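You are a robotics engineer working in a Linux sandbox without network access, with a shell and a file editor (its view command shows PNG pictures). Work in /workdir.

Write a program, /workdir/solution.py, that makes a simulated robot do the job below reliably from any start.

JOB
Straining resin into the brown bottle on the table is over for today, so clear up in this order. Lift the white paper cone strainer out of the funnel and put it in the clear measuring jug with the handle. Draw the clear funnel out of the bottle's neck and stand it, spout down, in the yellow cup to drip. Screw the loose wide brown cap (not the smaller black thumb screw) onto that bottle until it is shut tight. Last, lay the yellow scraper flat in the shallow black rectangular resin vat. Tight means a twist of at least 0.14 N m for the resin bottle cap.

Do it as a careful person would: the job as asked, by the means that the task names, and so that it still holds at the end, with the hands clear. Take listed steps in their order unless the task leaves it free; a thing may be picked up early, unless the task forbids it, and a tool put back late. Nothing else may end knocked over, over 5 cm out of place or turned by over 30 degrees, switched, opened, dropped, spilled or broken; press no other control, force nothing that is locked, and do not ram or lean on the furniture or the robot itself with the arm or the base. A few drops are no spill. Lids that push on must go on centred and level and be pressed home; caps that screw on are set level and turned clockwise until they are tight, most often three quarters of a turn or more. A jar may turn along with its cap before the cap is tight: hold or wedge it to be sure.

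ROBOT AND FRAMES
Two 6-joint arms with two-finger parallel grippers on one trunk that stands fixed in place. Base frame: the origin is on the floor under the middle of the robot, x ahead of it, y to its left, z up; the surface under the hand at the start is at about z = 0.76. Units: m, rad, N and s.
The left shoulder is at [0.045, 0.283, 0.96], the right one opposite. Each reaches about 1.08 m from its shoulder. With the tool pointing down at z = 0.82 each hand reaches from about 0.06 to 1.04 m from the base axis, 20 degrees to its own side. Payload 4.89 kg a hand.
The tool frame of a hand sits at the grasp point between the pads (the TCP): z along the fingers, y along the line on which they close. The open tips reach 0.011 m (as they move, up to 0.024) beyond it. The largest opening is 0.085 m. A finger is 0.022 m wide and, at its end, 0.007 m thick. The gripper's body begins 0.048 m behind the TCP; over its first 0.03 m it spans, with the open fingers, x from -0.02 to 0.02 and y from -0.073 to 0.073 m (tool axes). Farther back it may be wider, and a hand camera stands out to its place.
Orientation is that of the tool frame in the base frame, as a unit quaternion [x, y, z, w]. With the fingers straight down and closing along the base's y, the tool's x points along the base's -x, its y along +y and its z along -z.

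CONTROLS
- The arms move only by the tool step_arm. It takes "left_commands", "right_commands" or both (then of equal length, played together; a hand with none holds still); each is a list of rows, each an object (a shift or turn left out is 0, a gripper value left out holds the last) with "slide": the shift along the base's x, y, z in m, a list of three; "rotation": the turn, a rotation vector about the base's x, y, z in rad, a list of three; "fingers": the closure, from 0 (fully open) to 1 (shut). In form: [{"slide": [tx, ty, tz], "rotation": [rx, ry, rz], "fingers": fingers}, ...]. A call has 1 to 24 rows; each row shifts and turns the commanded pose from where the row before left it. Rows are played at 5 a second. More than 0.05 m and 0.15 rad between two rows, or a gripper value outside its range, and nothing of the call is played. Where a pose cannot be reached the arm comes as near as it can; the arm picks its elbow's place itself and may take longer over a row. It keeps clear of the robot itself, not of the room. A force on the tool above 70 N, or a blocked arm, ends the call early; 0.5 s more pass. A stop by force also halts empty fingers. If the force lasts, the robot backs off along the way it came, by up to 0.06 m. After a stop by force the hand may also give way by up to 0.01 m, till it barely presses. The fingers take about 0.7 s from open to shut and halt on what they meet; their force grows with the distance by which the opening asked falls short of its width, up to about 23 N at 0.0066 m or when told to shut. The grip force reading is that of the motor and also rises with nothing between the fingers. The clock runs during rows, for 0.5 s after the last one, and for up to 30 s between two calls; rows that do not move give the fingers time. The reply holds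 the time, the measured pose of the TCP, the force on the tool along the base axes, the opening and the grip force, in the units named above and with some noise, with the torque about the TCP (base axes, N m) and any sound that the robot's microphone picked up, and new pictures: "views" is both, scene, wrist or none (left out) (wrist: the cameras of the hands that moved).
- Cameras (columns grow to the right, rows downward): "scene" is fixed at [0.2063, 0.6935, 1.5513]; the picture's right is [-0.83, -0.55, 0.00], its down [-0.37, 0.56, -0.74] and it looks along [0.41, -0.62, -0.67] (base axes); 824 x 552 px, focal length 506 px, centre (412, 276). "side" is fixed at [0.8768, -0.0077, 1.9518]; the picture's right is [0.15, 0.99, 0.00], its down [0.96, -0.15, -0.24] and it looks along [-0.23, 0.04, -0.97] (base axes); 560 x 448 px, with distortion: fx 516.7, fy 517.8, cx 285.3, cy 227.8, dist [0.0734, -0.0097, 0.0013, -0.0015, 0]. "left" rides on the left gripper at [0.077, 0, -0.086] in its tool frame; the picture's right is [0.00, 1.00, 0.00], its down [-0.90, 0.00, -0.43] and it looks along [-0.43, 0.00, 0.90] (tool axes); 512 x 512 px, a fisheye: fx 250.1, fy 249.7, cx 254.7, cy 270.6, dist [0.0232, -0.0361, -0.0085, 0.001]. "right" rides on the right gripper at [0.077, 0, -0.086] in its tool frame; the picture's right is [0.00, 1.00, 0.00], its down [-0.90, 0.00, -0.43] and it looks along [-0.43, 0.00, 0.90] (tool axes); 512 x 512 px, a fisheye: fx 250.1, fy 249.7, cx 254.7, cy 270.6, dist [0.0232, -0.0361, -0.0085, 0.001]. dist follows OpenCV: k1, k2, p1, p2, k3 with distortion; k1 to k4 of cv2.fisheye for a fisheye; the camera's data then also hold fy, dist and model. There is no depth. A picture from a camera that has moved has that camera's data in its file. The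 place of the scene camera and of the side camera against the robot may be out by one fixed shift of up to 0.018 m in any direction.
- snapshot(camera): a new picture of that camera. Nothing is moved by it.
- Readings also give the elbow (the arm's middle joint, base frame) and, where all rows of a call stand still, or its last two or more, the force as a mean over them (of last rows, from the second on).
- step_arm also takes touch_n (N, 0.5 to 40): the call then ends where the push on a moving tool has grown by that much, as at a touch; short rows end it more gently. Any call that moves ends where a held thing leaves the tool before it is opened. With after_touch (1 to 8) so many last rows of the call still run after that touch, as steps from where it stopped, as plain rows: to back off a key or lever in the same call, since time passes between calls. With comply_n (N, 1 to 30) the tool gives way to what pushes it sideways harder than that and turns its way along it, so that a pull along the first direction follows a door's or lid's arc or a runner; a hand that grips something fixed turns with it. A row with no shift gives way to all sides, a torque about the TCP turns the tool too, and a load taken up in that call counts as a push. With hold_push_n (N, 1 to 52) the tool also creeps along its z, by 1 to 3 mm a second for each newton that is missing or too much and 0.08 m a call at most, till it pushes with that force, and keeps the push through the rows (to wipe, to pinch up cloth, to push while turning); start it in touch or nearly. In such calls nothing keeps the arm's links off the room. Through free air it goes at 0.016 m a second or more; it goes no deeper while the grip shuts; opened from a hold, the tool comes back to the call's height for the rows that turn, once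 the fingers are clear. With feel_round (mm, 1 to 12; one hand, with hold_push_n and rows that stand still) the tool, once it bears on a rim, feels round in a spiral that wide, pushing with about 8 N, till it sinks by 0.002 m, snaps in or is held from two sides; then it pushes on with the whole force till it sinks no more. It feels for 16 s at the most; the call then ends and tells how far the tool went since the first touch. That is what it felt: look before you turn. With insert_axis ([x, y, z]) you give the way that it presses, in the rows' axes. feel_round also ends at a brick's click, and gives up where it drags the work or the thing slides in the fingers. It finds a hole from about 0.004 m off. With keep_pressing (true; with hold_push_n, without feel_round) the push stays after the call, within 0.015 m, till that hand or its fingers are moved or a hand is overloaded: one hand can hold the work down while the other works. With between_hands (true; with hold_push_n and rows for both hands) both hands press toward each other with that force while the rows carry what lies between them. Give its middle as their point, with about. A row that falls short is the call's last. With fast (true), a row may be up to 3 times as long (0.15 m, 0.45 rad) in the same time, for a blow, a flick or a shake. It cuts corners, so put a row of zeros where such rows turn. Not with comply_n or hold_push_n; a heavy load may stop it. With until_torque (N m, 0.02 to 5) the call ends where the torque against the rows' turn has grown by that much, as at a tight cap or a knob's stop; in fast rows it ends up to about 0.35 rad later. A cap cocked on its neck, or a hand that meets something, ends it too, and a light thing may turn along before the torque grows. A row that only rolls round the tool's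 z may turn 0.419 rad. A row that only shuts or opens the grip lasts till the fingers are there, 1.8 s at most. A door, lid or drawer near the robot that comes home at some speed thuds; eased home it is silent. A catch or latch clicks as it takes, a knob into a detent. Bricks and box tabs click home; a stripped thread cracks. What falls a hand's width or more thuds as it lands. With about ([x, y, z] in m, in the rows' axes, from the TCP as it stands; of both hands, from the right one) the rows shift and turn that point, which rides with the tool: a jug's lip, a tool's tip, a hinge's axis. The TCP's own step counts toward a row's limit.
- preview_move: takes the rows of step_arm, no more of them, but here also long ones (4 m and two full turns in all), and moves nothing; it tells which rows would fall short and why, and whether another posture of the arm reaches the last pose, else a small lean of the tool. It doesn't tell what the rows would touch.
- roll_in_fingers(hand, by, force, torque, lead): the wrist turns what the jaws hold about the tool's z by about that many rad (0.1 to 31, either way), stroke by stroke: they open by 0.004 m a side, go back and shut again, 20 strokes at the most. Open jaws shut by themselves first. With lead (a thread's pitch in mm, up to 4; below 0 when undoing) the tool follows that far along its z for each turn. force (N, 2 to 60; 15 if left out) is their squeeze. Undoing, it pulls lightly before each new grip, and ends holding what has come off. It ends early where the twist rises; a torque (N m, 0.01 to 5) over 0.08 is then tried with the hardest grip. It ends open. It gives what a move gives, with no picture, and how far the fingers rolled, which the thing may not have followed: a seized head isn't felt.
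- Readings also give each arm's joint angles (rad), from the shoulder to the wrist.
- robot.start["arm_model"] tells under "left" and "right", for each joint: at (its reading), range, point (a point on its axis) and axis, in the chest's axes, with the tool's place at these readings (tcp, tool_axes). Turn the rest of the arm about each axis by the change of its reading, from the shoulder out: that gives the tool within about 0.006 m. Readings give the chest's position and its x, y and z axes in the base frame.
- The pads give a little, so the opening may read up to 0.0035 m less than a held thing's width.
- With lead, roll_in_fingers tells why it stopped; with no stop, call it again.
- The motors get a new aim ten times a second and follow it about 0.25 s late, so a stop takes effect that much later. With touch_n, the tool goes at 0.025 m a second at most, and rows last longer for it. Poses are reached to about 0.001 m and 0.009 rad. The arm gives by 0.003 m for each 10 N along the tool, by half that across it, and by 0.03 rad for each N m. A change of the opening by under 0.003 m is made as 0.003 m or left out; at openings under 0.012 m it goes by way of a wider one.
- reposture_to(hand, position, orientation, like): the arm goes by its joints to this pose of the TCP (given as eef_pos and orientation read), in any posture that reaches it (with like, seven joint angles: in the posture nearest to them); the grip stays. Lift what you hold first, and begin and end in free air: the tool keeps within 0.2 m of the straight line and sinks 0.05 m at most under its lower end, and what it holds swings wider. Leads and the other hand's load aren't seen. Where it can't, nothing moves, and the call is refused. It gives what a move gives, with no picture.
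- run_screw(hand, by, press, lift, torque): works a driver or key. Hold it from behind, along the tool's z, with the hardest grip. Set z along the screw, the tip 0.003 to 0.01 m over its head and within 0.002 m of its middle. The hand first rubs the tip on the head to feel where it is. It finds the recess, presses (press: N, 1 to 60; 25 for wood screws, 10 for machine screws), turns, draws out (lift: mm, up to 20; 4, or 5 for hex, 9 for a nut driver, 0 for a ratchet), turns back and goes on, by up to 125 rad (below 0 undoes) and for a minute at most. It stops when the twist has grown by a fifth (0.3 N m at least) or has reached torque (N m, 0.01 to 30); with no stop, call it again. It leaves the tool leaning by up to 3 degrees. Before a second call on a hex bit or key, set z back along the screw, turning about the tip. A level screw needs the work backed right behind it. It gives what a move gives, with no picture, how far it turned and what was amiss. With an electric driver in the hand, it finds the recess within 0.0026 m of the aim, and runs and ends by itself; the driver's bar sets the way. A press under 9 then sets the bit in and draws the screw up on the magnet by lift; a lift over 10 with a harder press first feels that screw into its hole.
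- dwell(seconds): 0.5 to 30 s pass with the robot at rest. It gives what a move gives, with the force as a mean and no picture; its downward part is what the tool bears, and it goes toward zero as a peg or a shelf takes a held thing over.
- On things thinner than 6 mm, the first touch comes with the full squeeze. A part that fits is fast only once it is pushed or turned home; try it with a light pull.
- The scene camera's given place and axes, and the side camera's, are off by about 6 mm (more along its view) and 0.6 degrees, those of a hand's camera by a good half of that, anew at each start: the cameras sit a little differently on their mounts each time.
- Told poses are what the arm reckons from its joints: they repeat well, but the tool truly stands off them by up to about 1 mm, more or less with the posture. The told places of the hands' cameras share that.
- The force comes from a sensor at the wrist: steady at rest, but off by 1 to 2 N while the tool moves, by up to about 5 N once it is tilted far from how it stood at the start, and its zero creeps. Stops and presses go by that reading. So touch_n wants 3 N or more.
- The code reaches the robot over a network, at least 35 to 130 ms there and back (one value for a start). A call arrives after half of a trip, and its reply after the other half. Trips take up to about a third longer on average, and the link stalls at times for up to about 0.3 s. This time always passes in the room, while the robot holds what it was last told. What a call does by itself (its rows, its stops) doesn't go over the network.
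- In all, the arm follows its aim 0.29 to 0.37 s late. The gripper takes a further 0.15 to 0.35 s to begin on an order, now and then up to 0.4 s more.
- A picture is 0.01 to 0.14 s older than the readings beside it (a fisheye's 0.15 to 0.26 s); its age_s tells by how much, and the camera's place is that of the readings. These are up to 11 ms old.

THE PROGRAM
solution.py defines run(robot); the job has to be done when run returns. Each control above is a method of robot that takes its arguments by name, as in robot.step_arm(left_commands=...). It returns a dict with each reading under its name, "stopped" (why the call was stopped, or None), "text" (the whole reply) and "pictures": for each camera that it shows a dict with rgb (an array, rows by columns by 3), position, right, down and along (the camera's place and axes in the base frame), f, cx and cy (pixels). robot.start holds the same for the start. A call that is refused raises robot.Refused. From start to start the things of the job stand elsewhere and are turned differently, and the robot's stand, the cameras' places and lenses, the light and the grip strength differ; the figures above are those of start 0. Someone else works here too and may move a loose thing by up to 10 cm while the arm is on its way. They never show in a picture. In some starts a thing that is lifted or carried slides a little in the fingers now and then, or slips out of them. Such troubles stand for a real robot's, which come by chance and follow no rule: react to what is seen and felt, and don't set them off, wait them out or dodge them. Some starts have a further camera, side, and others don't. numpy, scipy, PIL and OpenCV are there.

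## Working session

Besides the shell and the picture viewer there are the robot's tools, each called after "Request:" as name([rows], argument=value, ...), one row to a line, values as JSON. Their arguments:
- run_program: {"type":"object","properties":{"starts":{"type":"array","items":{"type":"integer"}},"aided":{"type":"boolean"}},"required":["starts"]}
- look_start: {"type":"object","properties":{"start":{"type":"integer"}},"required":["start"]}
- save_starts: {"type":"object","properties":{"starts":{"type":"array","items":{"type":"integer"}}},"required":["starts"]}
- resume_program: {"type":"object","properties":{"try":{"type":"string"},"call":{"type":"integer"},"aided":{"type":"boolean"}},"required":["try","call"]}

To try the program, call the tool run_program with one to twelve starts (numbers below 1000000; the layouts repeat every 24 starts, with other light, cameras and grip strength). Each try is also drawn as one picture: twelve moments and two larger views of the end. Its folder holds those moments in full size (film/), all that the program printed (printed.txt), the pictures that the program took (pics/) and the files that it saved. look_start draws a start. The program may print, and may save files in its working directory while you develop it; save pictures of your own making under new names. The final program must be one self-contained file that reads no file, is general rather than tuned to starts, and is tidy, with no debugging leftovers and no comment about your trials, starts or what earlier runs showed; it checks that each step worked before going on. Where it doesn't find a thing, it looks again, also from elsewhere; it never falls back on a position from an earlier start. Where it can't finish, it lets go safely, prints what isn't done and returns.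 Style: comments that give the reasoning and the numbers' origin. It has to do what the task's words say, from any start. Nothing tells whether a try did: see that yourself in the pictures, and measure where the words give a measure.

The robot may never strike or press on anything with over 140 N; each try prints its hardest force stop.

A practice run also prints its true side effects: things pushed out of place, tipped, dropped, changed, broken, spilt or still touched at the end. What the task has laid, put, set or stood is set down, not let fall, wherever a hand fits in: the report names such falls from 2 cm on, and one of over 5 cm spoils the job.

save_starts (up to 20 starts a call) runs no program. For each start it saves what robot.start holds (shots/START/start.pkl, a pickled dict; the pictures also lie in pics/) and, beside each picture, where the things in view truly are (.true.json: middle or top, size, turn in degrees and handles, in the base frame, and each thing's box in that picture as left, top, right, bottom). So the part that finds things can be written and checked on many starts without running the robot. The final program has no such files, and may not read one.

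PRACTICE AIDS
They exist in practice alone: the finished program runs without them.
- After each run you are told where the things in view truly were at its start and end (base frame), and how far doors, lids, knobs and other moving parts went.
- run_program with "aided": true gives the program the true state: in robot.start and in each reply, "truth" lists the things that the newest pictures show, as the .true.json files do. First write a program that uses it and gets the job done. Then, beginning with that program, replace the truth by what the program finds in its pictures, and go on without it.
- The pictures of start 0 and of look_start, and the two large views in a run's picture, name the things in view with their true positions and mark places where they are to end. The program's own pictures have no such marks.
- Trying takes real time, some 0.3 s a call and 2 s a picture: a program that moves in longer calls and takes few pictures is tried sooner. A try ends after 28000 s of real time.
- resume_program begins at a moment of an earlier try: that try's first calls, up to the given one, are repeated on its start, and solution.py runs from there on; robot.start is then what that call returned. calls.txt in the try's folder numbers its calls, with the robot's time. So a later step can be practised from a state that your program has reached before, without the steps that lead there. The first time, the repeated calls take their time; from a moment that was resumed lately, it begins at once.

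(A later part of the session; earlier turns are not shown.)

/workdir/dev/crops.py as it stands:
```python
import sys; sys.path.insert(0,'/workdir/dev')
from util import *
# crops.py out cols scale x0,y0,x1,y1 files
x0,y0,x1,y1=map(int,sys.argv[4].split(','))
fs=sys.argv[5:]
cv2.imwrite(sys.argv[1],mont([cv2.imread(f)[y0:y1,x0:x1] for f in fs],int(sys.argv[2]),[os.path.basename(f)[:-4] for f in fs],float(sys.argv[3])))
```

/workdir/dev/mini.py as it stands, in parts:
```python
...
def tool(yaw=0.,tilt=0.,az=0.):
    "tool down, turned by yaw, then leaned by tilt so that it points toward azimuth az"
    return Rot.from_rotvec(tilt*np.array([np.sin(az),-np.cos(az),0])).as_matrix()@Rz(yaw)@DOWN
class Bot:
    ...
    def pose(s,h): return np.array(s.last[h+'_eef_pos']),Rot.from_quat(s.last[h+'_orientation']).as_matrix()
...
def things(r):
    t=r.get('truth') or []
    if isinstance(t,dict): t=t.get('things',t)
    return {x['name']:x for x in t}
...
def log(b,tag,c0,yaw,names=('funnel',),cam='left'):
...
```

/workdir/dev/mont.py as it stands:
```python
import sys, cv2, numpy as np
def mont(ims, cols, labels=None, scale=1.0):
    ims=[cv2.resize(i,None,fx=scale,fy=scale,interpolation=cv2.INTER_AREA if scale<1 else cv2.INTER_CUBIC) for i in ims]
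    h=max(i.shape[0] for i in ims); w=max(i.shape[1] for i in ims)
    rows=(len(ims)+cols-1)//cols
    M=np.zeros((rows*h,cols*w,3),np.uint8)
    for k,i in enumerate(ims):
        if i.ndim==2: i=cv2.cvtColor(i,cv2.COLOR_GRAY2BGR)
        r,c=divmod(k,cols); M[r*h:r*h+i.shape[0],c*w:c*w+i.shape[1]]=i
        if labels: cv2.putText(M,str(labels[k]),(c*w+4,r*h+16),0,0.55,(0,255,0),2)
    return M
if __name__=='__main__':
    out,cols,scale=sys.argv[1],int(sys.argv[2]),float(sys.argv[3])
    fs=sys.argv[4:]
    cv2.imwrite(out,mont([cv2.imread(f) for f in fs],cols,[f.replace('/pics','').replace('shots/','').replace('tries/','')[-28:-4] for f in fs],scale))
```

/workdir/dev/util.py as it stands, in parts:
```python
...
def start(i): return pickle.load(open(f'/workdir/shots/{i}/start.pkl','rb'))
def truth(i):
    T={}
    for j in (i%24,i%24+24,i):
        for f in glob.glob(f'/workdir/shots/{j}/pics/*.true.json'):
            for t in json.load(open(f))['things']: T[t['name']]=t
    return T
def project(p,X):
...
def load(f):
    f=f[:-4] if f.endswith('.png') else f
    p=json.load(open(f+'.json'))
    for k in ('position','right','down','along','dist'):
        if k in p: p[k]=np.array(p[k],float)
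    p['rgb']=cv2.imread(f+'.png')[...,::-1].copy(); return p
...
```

View /workdir/out/m1.png

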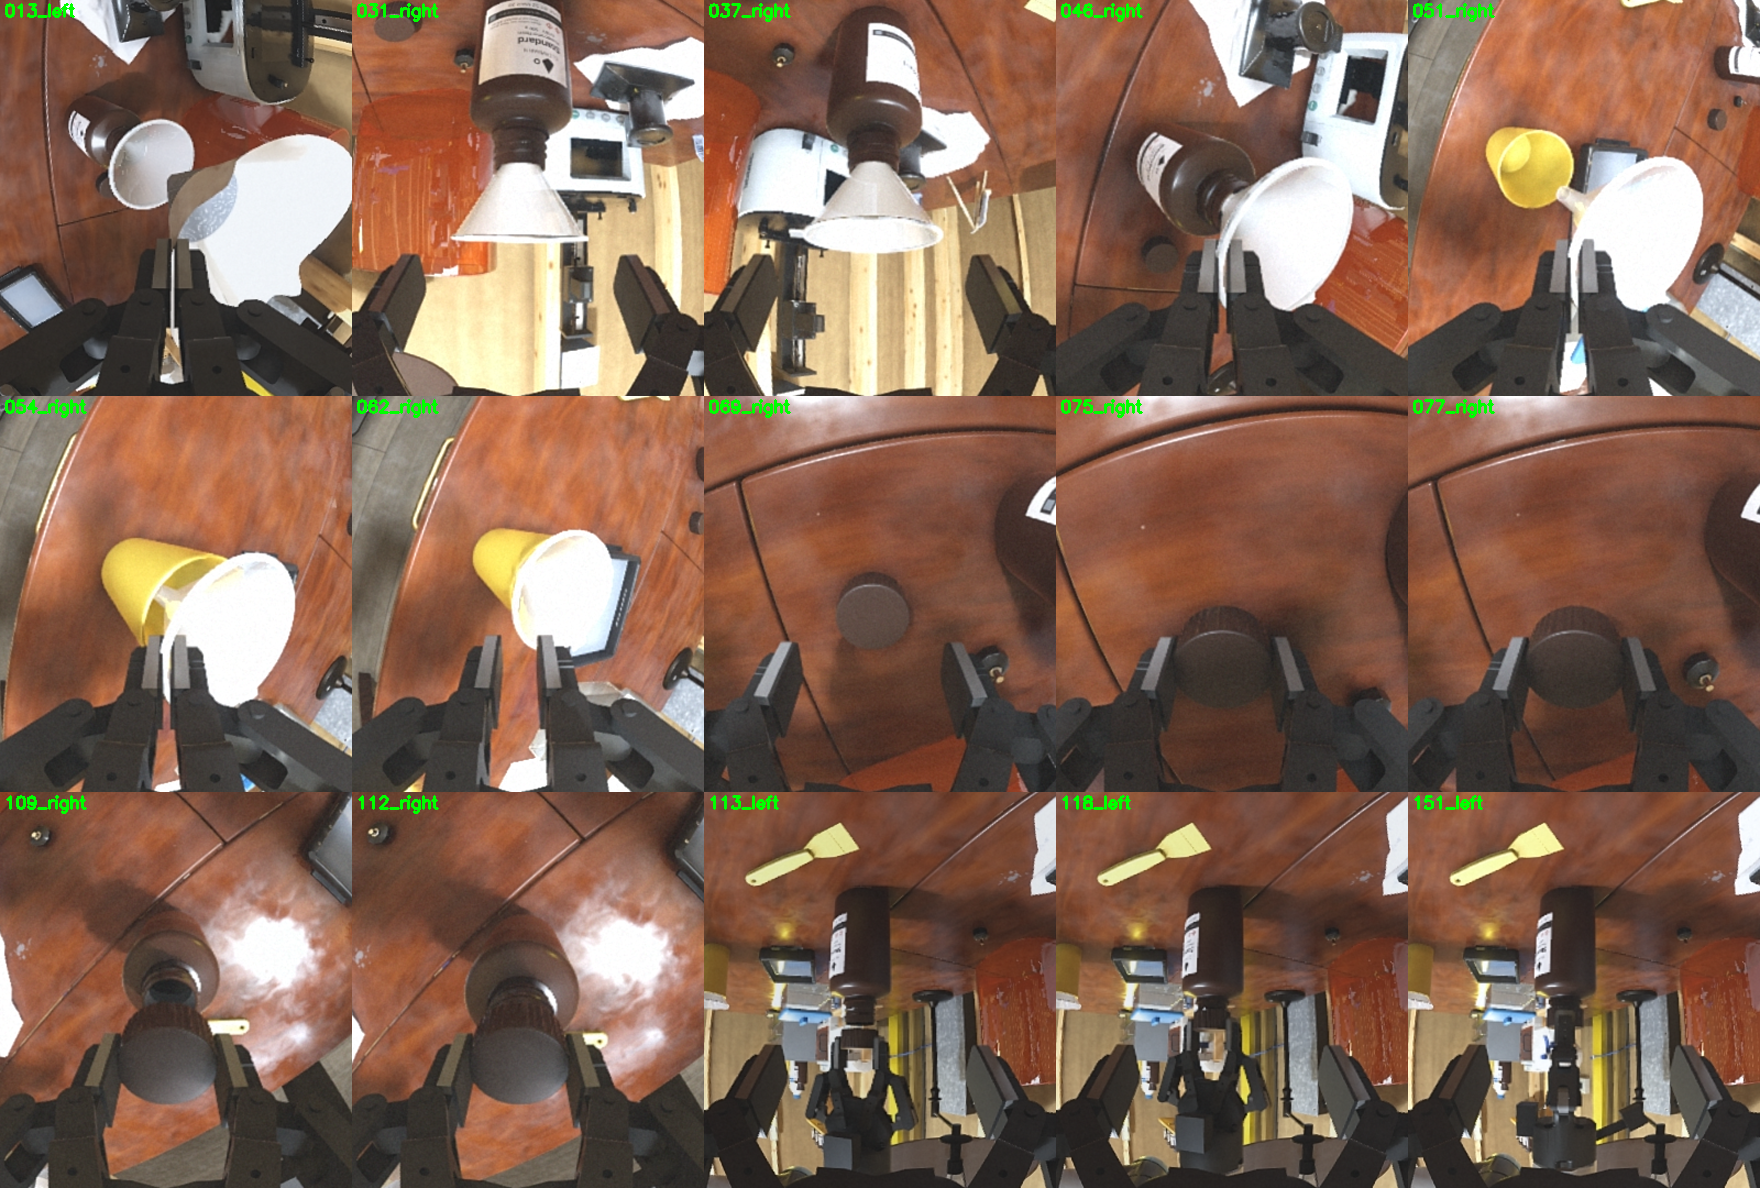

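```bash
cd /workdir
cat > /tmp/body.py <<'EOF'
import json
def both(b,goals,ALL):
    P={h:b.pose(h) for h in goals}; D={h:(np.array(goals[h][0])-P[h][0],Rot.from_matrix(goals[h][1]@P[h][1].T).as_rotvec()) for h in goals}
    n=int(np.ceil(max(max(np.linalg.norm(d)/0.045,np.linalg.norm(w)/0.14) for d,w in D.values())))
    b.last=b.r.step_arm(**{h+'_commands':[{'slide':(d/n).tolist(),'rotation':(w/n).tolist()}]*n+[{}]*2 for h,(d,w) in D.items()},views='wrist')
    ALL.update(things(b.last))
    if b.last['stopped']: print(b.last['stopped'])
def run(robot):
    b=Bot(robot); ALL=things(robot.start)
    V=[((0.55,0.30,1.13),-1.3,0.15),((0.60,0.46,1.15),-0.25,0.55),((0.58,0.20,1.28),0,1.1),((0.60,0.17,1.15),0,0.5),((0.56,0.20,1.13),1.3,0.15)]
    for p,yaw,lean in V:
        both(b,{h:([p[0],p[1]*s,p[2]],tool(yaw*s,lean,yaw*s)) for h,s in (('left',1),('right',-1))},ALL)
    json.dump(ALL,open('truth.json','w'))
EOF
cat dev/mini.py /tmp/body.py > solution.py
```

```text
(no output)
```

Request:
run_program(starts=[16,14,7,15,6,2], aided=true)

```text
start 16: the program ran to its end; ended at 14 s after 5 calls; force stops 0; side effects: none; picture: runs/011_start16/film.png
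truly, at the start (base frame, m): paint strainer middle [0.901, 0.024, 0.98], turned -41.0 degrees; measuring jug middle [0.609, 0.222, 0.832], turned -145.0 degrees; funnel middle [0.904, 0.021, 0.934], turned -41.0 degrees; plastic beaker top [0.705, -0.184, 0.764], turned 5.0 degrees; grey resin bottle middle [0.901, 0.024, 0.844], turned -83.0 degrees; plastic scraper middle [1.008, -0.305, 0.765], turned -39.0 degrees; vat top [0.654, -0.431, 0.764], turned 80.0 degrees
truly, at the end (base frame, m): paint strainer middle [0.901, 0.024, 0.98], turned -41.0 degrees; measuring jug middle [0.609, 0.222, 0.832], turned -145.0 degrees; funnel middle [0.904, 0.021, 0.934], turned -41.0 degrees; plastic beaker top [0.705, -0.184, 0.764], turned 5.0 degrees; grey resin bottle middle [0.901, 0.024, 0.844], turned -83.0 degrees; plastic scraper middle [1.008, -0.305, 0.765], turned -39.0 degrees; vat top [0.654, -0.431, 0.764], turned 80.0 degrees; plastic cup middle [0.705, -0.184, 0.81], turned 5.0 degrees; resin vat middle [0.654, -0.431, 0.773], turned 80.0 degrees
truly, parts that move: spray trigger turns from 0 (shut) to 26 (open) degrees: -0 at the start, -0 to -0 on the way, -0 at the end

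start 14: the program ran to its end; ended at 14 s after 5 calls; force stops 0; side effects: none; picture: runs/011_start14/film.png
truly, at the start (base frame, m): paint strainer middle [0.636, 0.168, 0.98], turned 132.0 degrees; measuring jug middle [0.516, 0.324, 0.832], turned -91.0 degrees; funnel middle [0.633, 0.171, 0.934], turned 132.0 degrees; plastic beaker top [0.453, 0.084, 0.764], turned -43.0 degrees; grey resin bottle middle [0.636, 0.168, 0.844], turned 90.0 degrees; plastic scraper middle [0.655, -0.095, 0.765], turned 41.0 degrees; vat top [0.5, -0.224, 0.764], turned 94.0 degrees; resin vat middle [0.5, -0.224, 0.773], turned 94.0 degrees; plastic cup middle [0.453, 0.084, 0.81], turned -43.0 degrees
truly, at the end (base frame, m): paint strainer middle [0.636, 0.168, 0.98], turned 132.0 degrees; measuring jug middle [0.516, 0.324, 0.832], turned -91.0 degrees; funnel middle [0.633, 0.171, 0.934], turned 132.0 degrees; plastic beaker top [0.453, 0.084, 0.764], turned -43.0 degrees; grey resin bottle middle [0.636, 0.168, 0.844], turned 90.0 degrees; plastic scraper middle [0.655, -0.095, 0.765], turned 41.0 degrees; vat top [0.5, -0.224, 0.764], turned 94.0 degrees; plastic cup middle [0.453, 0.084, 0.81], turned -43.0 degrees; resin vat middle [0.5, -0.224, 0.773], turned 94.0 degrees; spray trigger middle [0.821, -0.416, 0.924], turned to -0.0 degrees (shut 0.0, open 26.0); wash tub lid middle [0.715, -0.462, 0.852], turned -90.0 degrees; lamp swing arm middle [0.993, -0.156, 1.241], turned to 0.0 degrees (shut 0.0, open 80.0)
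truly, parts that move: spray trigger turns from 0 (shut) to 26 (open) degrees: -0 at the start, -0 to -0 on the way, -0 at the end; easel back leg turns from 0 (shut) to 34 (open) degrees: -0 at the start, -0 to -0 on the way, -0 at the end; lamp swing arm turns from 0 (shut) to 80 (open) degrees: 0 at the start, 0 to 0 on the way, 0 at the end

start 7: the program ran to its end; ended at 14 s after 5 calls; force stops 0; side effects: none; picture: runs/011_start7/film.png
truly, at the start (base frame, m): paint strainer middle [0.86, -0.191, 0.98], turned 30.0 degrees; measuring jug middle [0.678, 0.292, 0.832], turned 9.0 degrees; funnel middle [0.864, -0.189, 0.934], turned 30.0 degrees; plastic beaker top [0.607, 0.034, 0.764], turned 94.0 degrees; grey resin bottle middle [0.86, -0.191, 0.844], turned -11.0 degrees; plastic scraper middle [0.775, -0.053, 0.765], turned 108.0 degrees; vat top [0.626, -0.262, 0.764], turned -41.0 degrees; plastic cup middle [0.607, 0.034, 0.81], turned 94.0 degrees
truly, at the end (base frame, m): paint strainer middle [0.86, -0.191, 0.98], turned 30.0 degrees; measuring jug middle [0.678, 0.292, 0.832], turned 9.0 degrees; funnel middle [0.864, -0.189, 0.934], turned 30.0 degrees; plastic beaker top [0.607, 0.034, 0.764], turned 94.0 degrees; grey resin bottle middle [0.86, -0.191, 0.844], turned -11.0 degrees; plastic scraper middle [0.775, -0.053, 0.765], turned 108.0 degrees; vat top [0.626, -0.262, 0.764], turned -41.0 degrees; plastic cup middle [0.607, 0.034, 0.81], turned 94.0 degrees; resin vat middle [0.626, -0.262, 0.773], turned -41.0 degrees; spray trigger middle [0.871, -0.416, 0.924], turned to -0.0 degrees (shut 0.0, open 26.0); wash tub lid middle [0.765, -0.462, 0.852], turned -90.0 degrees
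truly, parts that move: spray trigger turns from 0 (shut) to 26 (open) degrees: -0 at the start, -0 to -0 on the way, -0 at the end; easel back leg turns from 0 (shut) to 34 (open) degrees: -0 at the start, -0 to -0 on the way, -0 at the end

start 15: the program ran to its end; ended at 14 s after 5 calls; force stops 0; side effects: none; picture: runs/011_start15/film.png
truly, at the start (base frame, m): paint strainer middle [0.749, 0.072, 0.98], turned -48.0 degrees; measuring jug middle [0.623, 0.483, 0.832], turned 89.0 degrees; funnel middle [0.752, 0.069, 0.934], turned -48.0 degrees; plastic beaker top [0.581, -0.15, 0.764], turned -51.0 degrees; grey resin bottle middle [0.749, 0.072, 0.844], turned -90.0 degrees; plastic scraper middle [0.747, -0.086, 0.765], turned -144.0 degrees; vat top [0.968, -0.318, 0.764], turned -178.0 degrees; plastic cup middle [0.581, -0.15, 0.81], turned -51.0 degrees
truly, at the end (base frame, m): paint strainer middle [0.749, 0.072, 0.98], turned -48.0 degrees; measuring jug middle [0.623, 0.483, 0.832], turned 89.0 degrees; funnel middle [0.752, 0.069, 0.934], turned -48.0 degrees; plastic beaker top [0.581, -0.15, 0.764], turned -51.0 degrees; grey resin bottle middle [0.749, 0.072, 0.844], turned -90.0 degrees; plastic scraper middle [0.747, -0.086, 0.765], turned -144.0 degrees; vat top [0.968, -0.318, 0.764], turned -178.0 degrees; plastic cup middle [0.581, -0.15, 0.81], turned -51.0 degrees
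truly, parts that move: spray trigger turns from 0 (shut) to 26 (open) degrees: -0 at the start, -0 to -0 on the way, -0 at the end

start 6: the program ran to its end; ended at 14 s after 5 calls; force stops 0; side effects: none; picture: runs/011_start6/film.png
truly, at the start (base frame, m): paint strainer middle [0.896, 0.055, 0.98], turned -154.0 degrees; measuring jug middle [0.68, 0.134, 0.832], turned 165.0 degrees; funnel middle [0.892, 0.053, 0.934], turned -154.0 degrees; plastic beaker top [0.564, -0.018, 0.764], turned -52.0 degrees; grey resin bottle middle [0.896, 0.055, 0.844], turned 164.0 degrees; plastic scraper middle [0.945, -0.206, 0.765], turned -156.0 degrees; vat top [0.654, -0.296, 0.764], turned 145.0 degrees; plastic cup middle [0.564, -0.018, 0.81], turned -52.0 degrees; resin vat middle [0.654, -0.296, 0.773], turned 145.0 degrees
truly, at the end (base frame, m): paint strainer middle [0.896, 0.055, 0.98], turned -154.0 degrees; measuring jug middle [0.68, 0.134, 0.832], turned 165.0 degrees; funnel middle [0.892, 0.053, 0.934], turned -154.0 degrees; plastic beaker top [0.564, -0.018, 0.764], turned -52.0 degrees; grey resin bottle middle [0.896, 0.055, 0.844], turned 164.0 degrees; plastic scraper middle [0.945, -0.206, 0.765], turned -156.0 degrees; vat top [0.654, -0.296, 0.764], turned 145.0 degrees; plastic cup middle [0.564, -0.018, 0.81], turned -52.0 degrees; resin vat middle [0.654, -0.296, 0.773], turned 145.0 degrees
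truly, parts that move: spray trigger turns from 0 (shut) to 26 (open) degrees: -0 at the start, -0 to -0 on the way, -0 at the end

start 2: the program ran to its end; ended at 14 s after 5 calls; force stops 0; side effects: none; picture: runs/011_start2/film.png
truly, at the start (base frame, m): paint strainer middle [0.655, 0.124, 0.98], turned -81.0 degrees; measuring jug middle [0.455, 0.243, 0.832], turned -96.0 degrees; funnel middle [0.656, 0.12, 0.934], turned -81.0 degrees; plastic beaker top [0.624, -0.033, 0.764], turned 77.0 degrees; grey resin bottle middle [0.655, 0.124, 0.844], turned -123.0 degrees; plastic scraper middle [0.725, -0.166, 0.765], turned -177.0 degrees; vat top [0.555, -0.23, 0.764], turned -75.0 degrees; plastic cup middle [0.624, -0.033, 0.81], turned 77.0 degrees; resin vat middle [0.555, -0.23, 0.773], turned -75.0 degrees
truly, at the end (base frame, m): paint strainer middle [0.655, 0.124, 0.98], turned -81.0 degrees; measuring jug middle [0.455, 0.243, 0.832], turned -96.0 degrees; funnel middle [0.656, 0.12, 0.934], turned -81.0 degrees; plastic beaker top [0.624, -0.033, 0.764], turned 77.0 degrees; grey resin bottle middle [0.655, 0.124, 0.844], turned -123.0 degrees; plastic scraper middle [0.725, -0.166, 0.765], turned -177.0 degrees; vat top [0.555, -0.23, 0.764], turned -75.0 degrees; resin vat middle [0.555, -0.23, 0.773], turned -75.0 degrees; plastic cup middle [0.624, -0.033, 0.81], turned 77.0 degrees; spray trigger middle [0.821, -0.466, 0.924], turned to -0.0 degrees (shut 0.0, open 26.0); printed plaque middle [0.803, 0.441, 0.844], turned -121.0 degrees; lamp swing arm middle [0.993, -0.206, 1.241], turned to 0.0 degrees (shut 0.0, open 80.0); wash tub lid middle [0.715, -0.512, 0.852], turned -90.0 degrees
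truly, parts that move: spray trigger turns from 0 (shut) to 26 (open) degrees: -0 at the start, -0 to -0 on the way, -0 at the end; easel back leg turns from 0 (shut) to 34 (open) degrees: -0 at the start, -0 to -0 on the way, -0 at the end; lamp swing arm turns from 0 (shut) to 80 (open) degrees: 0 at the start, 0 to 0 on the way, 0 at the end
```

```bash
cd /workdir; ls runs/011_start16; ls runs/011_start16/pics/*.png | xargs -n1 basename | tr '\n' ' '; python3 - <<'EOF'
import json,glob
seen={}
for d in sorted(glob.glob('runs/011_*')):
    f=glob.glob(d+'/**/truth.json',recursive=True)[0]
    T=json.load(open(f)); 
    print(d,[(n,T[n]['centre']) for n in ('resin bottle cap',) if n in T])
    if d.endswith('t2'): print([(n,t.get('centre'),t.get('size'),t.get('yaw')) for n,t in T.items() if 'size' in t and 'centre' in t and n not in ('funnel','paint strainer')])
EOF
python3 dev/mont.py out/m1.png 5 0.72 $(ls runs/011_start16/pics/*.png | grep -v 000_ | grep left) $(ls runs/011_start16/pics/*.png | grep -v 000_ | grep right)
```

```text
calls.txt
film
film.png
pics
printed.txt
solution.py
truth.json
000_left.png 000_right.png 000_scene.png 000_side.png 001_left.png 001_right.png 002_left.png 002_right.png 004_left.png 004_right.png 005_left.png 005_right.png 006_left.png 006_right.png runs/011_start14 []
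runs/011_start15 []
runs/011_start16 []
runs/011_start2 [('resin bottle cap', [0.829, -0.089, 0.771])]
[('measuring jug', [0.455, 0.243, 0.832], [0.173, 0.12, 0.145], -96.0), ('grey resin bottle', [0.655, 0.124, 0.844], [0.075, 0.075, 0.168], -123.0), ('plastic scraper', [0.725, -0.166, 0.765], [0.142, 0.042, 0.01], -177.0), ('plastic cup', [0.624, -0.033, 0.81], [0.074, 0.072, 0.1], 77.0), ('resin vat', [0.555, -0.23, 0.773], [0.181, 0.11, 0.027], -75.0), ('wash tub lid', [0.715, -0.512, 0.852], [0.159, 0.134, 0.028], -90.0), ('printed plaque', [0.803, 0.441, 0.844], [0.085, 0.005, 0.067], -121.0), ('small easel', [0.802, 0.442, 0.821], [0.066, 0.036, 0.122], -121.0), ('alcohol wash tub', [0.715, -0.512, 0.802], [0.15, 0.125, 0.085], -90.0), ('alcohol spray bottle', [0.845, -0.479, 0.865], [0.092, 0.062, 0.21], -30.0), ('grey printed rook', [0.83, -0.55, 0.781], [0.028, 0.028, 0.043], -90.0), ('resin bottle cap', [0.829, -0.089, 0.771], [0.043, 0.043, 0.022], -90.0)]
runs/011_start6 []
runs/011_start7 []
```

View /workdir/out/m1.png

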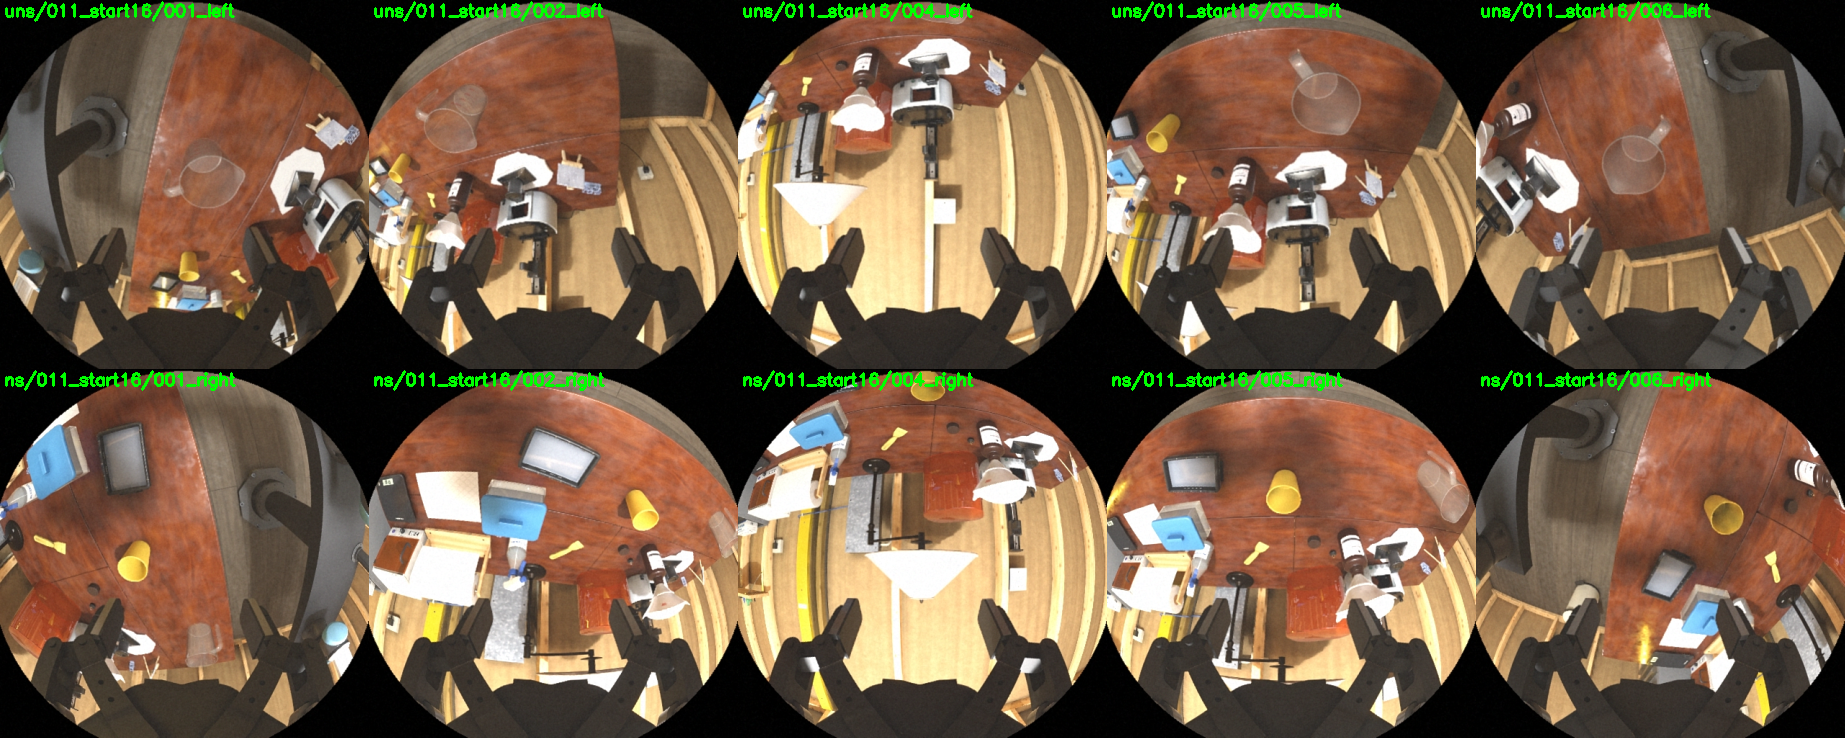

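```bash
cd /workdir; cat >> dev/util.py <<'EOF'
def world(i):
    "true xy (and yaw) of the things of layout i"
    T=truth(i); W={}
    W['bottle']=np.array(T['grey resin bottle']['centre'][:2]); W['syaw']=np.radians(T['paint strainer']['yaw'])
    j=T['measuring jug']; a=np.radians(j['yaw']); W['jug']=np.array(j['centre'][:2])-0.0145*np.array([np.cos(a),np.sin(a)]); W['jyaw']=a
    W['cup']=np.array(T['plastic beaker']['top'][:2]) if 'plastic beaker' in T else np.array(T['plastic cup']['centre'][:2])
    W['vat']=np.array(T['vat']['top'][:2]); W['vyaw']=np.radians(T['vat']['yaw'])
    W['scraper']=np.array(T['plastic scraper']['centre'][:2]); W['cyaw']=np.radians(T['plastic scraper']['yaw'])
    return W
EOF
python3 - <<'EOF'
import sys; sys.path.insert(0,'dev')
from util import *
np.set_printoptions(precision=2,suppress=True,linewidth=200)
caps={2:(0.829,-0.089),14:(0.829,-0.039),7:(0.929-0.05,-0.039)}
S={}
for i in [16,14,7,15,6,2]:
    W=world(i)
    for f in sorted(glob.glob(f'runs/011_start{i}/pics/*_[lr]*.png')):
        p=load(f); im=np.log(cv2.GaussianBlur(p['rgb'].astype(np.float32),(0,0),1)+8)
        def at(X):
            uv=project(p,X); d=np.asarray(X)-p['position']
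            if d@p['along']/np.linalg.norm(d)<0.55 or uv[1]>305: return None
            c=im[int(uv[1]),int(uv[0])]; return np.array([c.mean(),c[0]-c[1],c[1]-c[2]])
        tb=[at([x,y,0.76]) for x in np.arange(0.52,0.8,0.03) for y in np.arange(-0.4,0.5,0.03)]; tb=np.array([t for t in tb if t is not None])
        if len(tb)<30: continue
        m=np.median(tb,0); S.setdefault('table median',[]).append(m)
        S.setdefault('table',[]).extend(tb-m)
        for n,X in [('cup',[*W['cup'],0.86]),('scraper',[*W['scraper'],0.77]),('vat',[*W['vat'],0.764]),('jug',[*W['jug'],0.905]),('strainer',[W['bottle'][0]+0.03,W['bottle'][1],1.03]),('bottle',[*W['bottle'],0.87])]+([('cap',[*caps[i],0.782])] if i in caps else []):
            c=at(X)
            if c is not None: S.setdefault(n,[]).append(c-m); S.setdefault(n+' abs',[]).append(c)
for n,v in S.items(): print(n.ljust(14),len(v),*np.percentile(np.array(v),[10,50,90],axis=0).T)
EOF
```

```text
table median   60 [4.55 4.64 4.75] [0.43 0.48 0.51] [0.24 0.29 0.33]
table          13578 [-0.25  0.    0.36] [-0.32  0.    0.08] [-0.18  0.    0.12]
vat            40 [0.4  0.75 0.85] [-0.51 -0.48 -0.44] [-0.36 -0.33 -0.27]
vat abs        40 [5.05 5.33 5.52] [-0.06 -0.01  0.03] [-0.08 -0.03  0.03]
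cup            42 [0.05 0.37 0.62] [-0.41 -0.28 -0.17] [0.47 0.64 0.88]
cup abs        42 [4.65 5.02 5.24] [0.07 0.19 0.31] [0.75 0.93 1.17]
jug            30 [0.12 0.22 0.34] [-0.31 -0.22 -0.13] [-0.22 -0.15 -0.06]
jug abs        30 [4.79 4.89 5.04] [0.14 0.26 0.34] [0.06 0.14 0.23]
scraper        43 [0.49 0.71 0.82] [-0.48 -0.43 -0.3 ] [-0.01  0.16  0.34]
scraper abs    43 [5.08 5.37 5.46] [0.   0.04 0.15] [0.3  0.46 0.64]
bottle         37 [-0.21  0.02  0.31] [-0.35 -0.25 -0.18] [-0.25 -0.19 -0.14]
bottle abs     37 [4.38 4.64 4.99] [0.11 0.21 0.3 ] [0.03 0.08 0.15]
strainer       12 [0.83 0.96 1.01] [-0.5  -0.46 -0.42] [-0.32 -0.28 -0.22]
strainer abs   12 [5.53 5.57 5.57] [-0.    0.    0.04] [-0.01  0.    0.03]
cap            18 [-0.31 -0.19 -0.02] [-0.26 -0.2  -0.14] [-0.16 -0.12 -0.06]
cap abs        18 [4.29 4.45 4.64] [0.2  0.27 0.31] [0.1  0.16 0.22]
```

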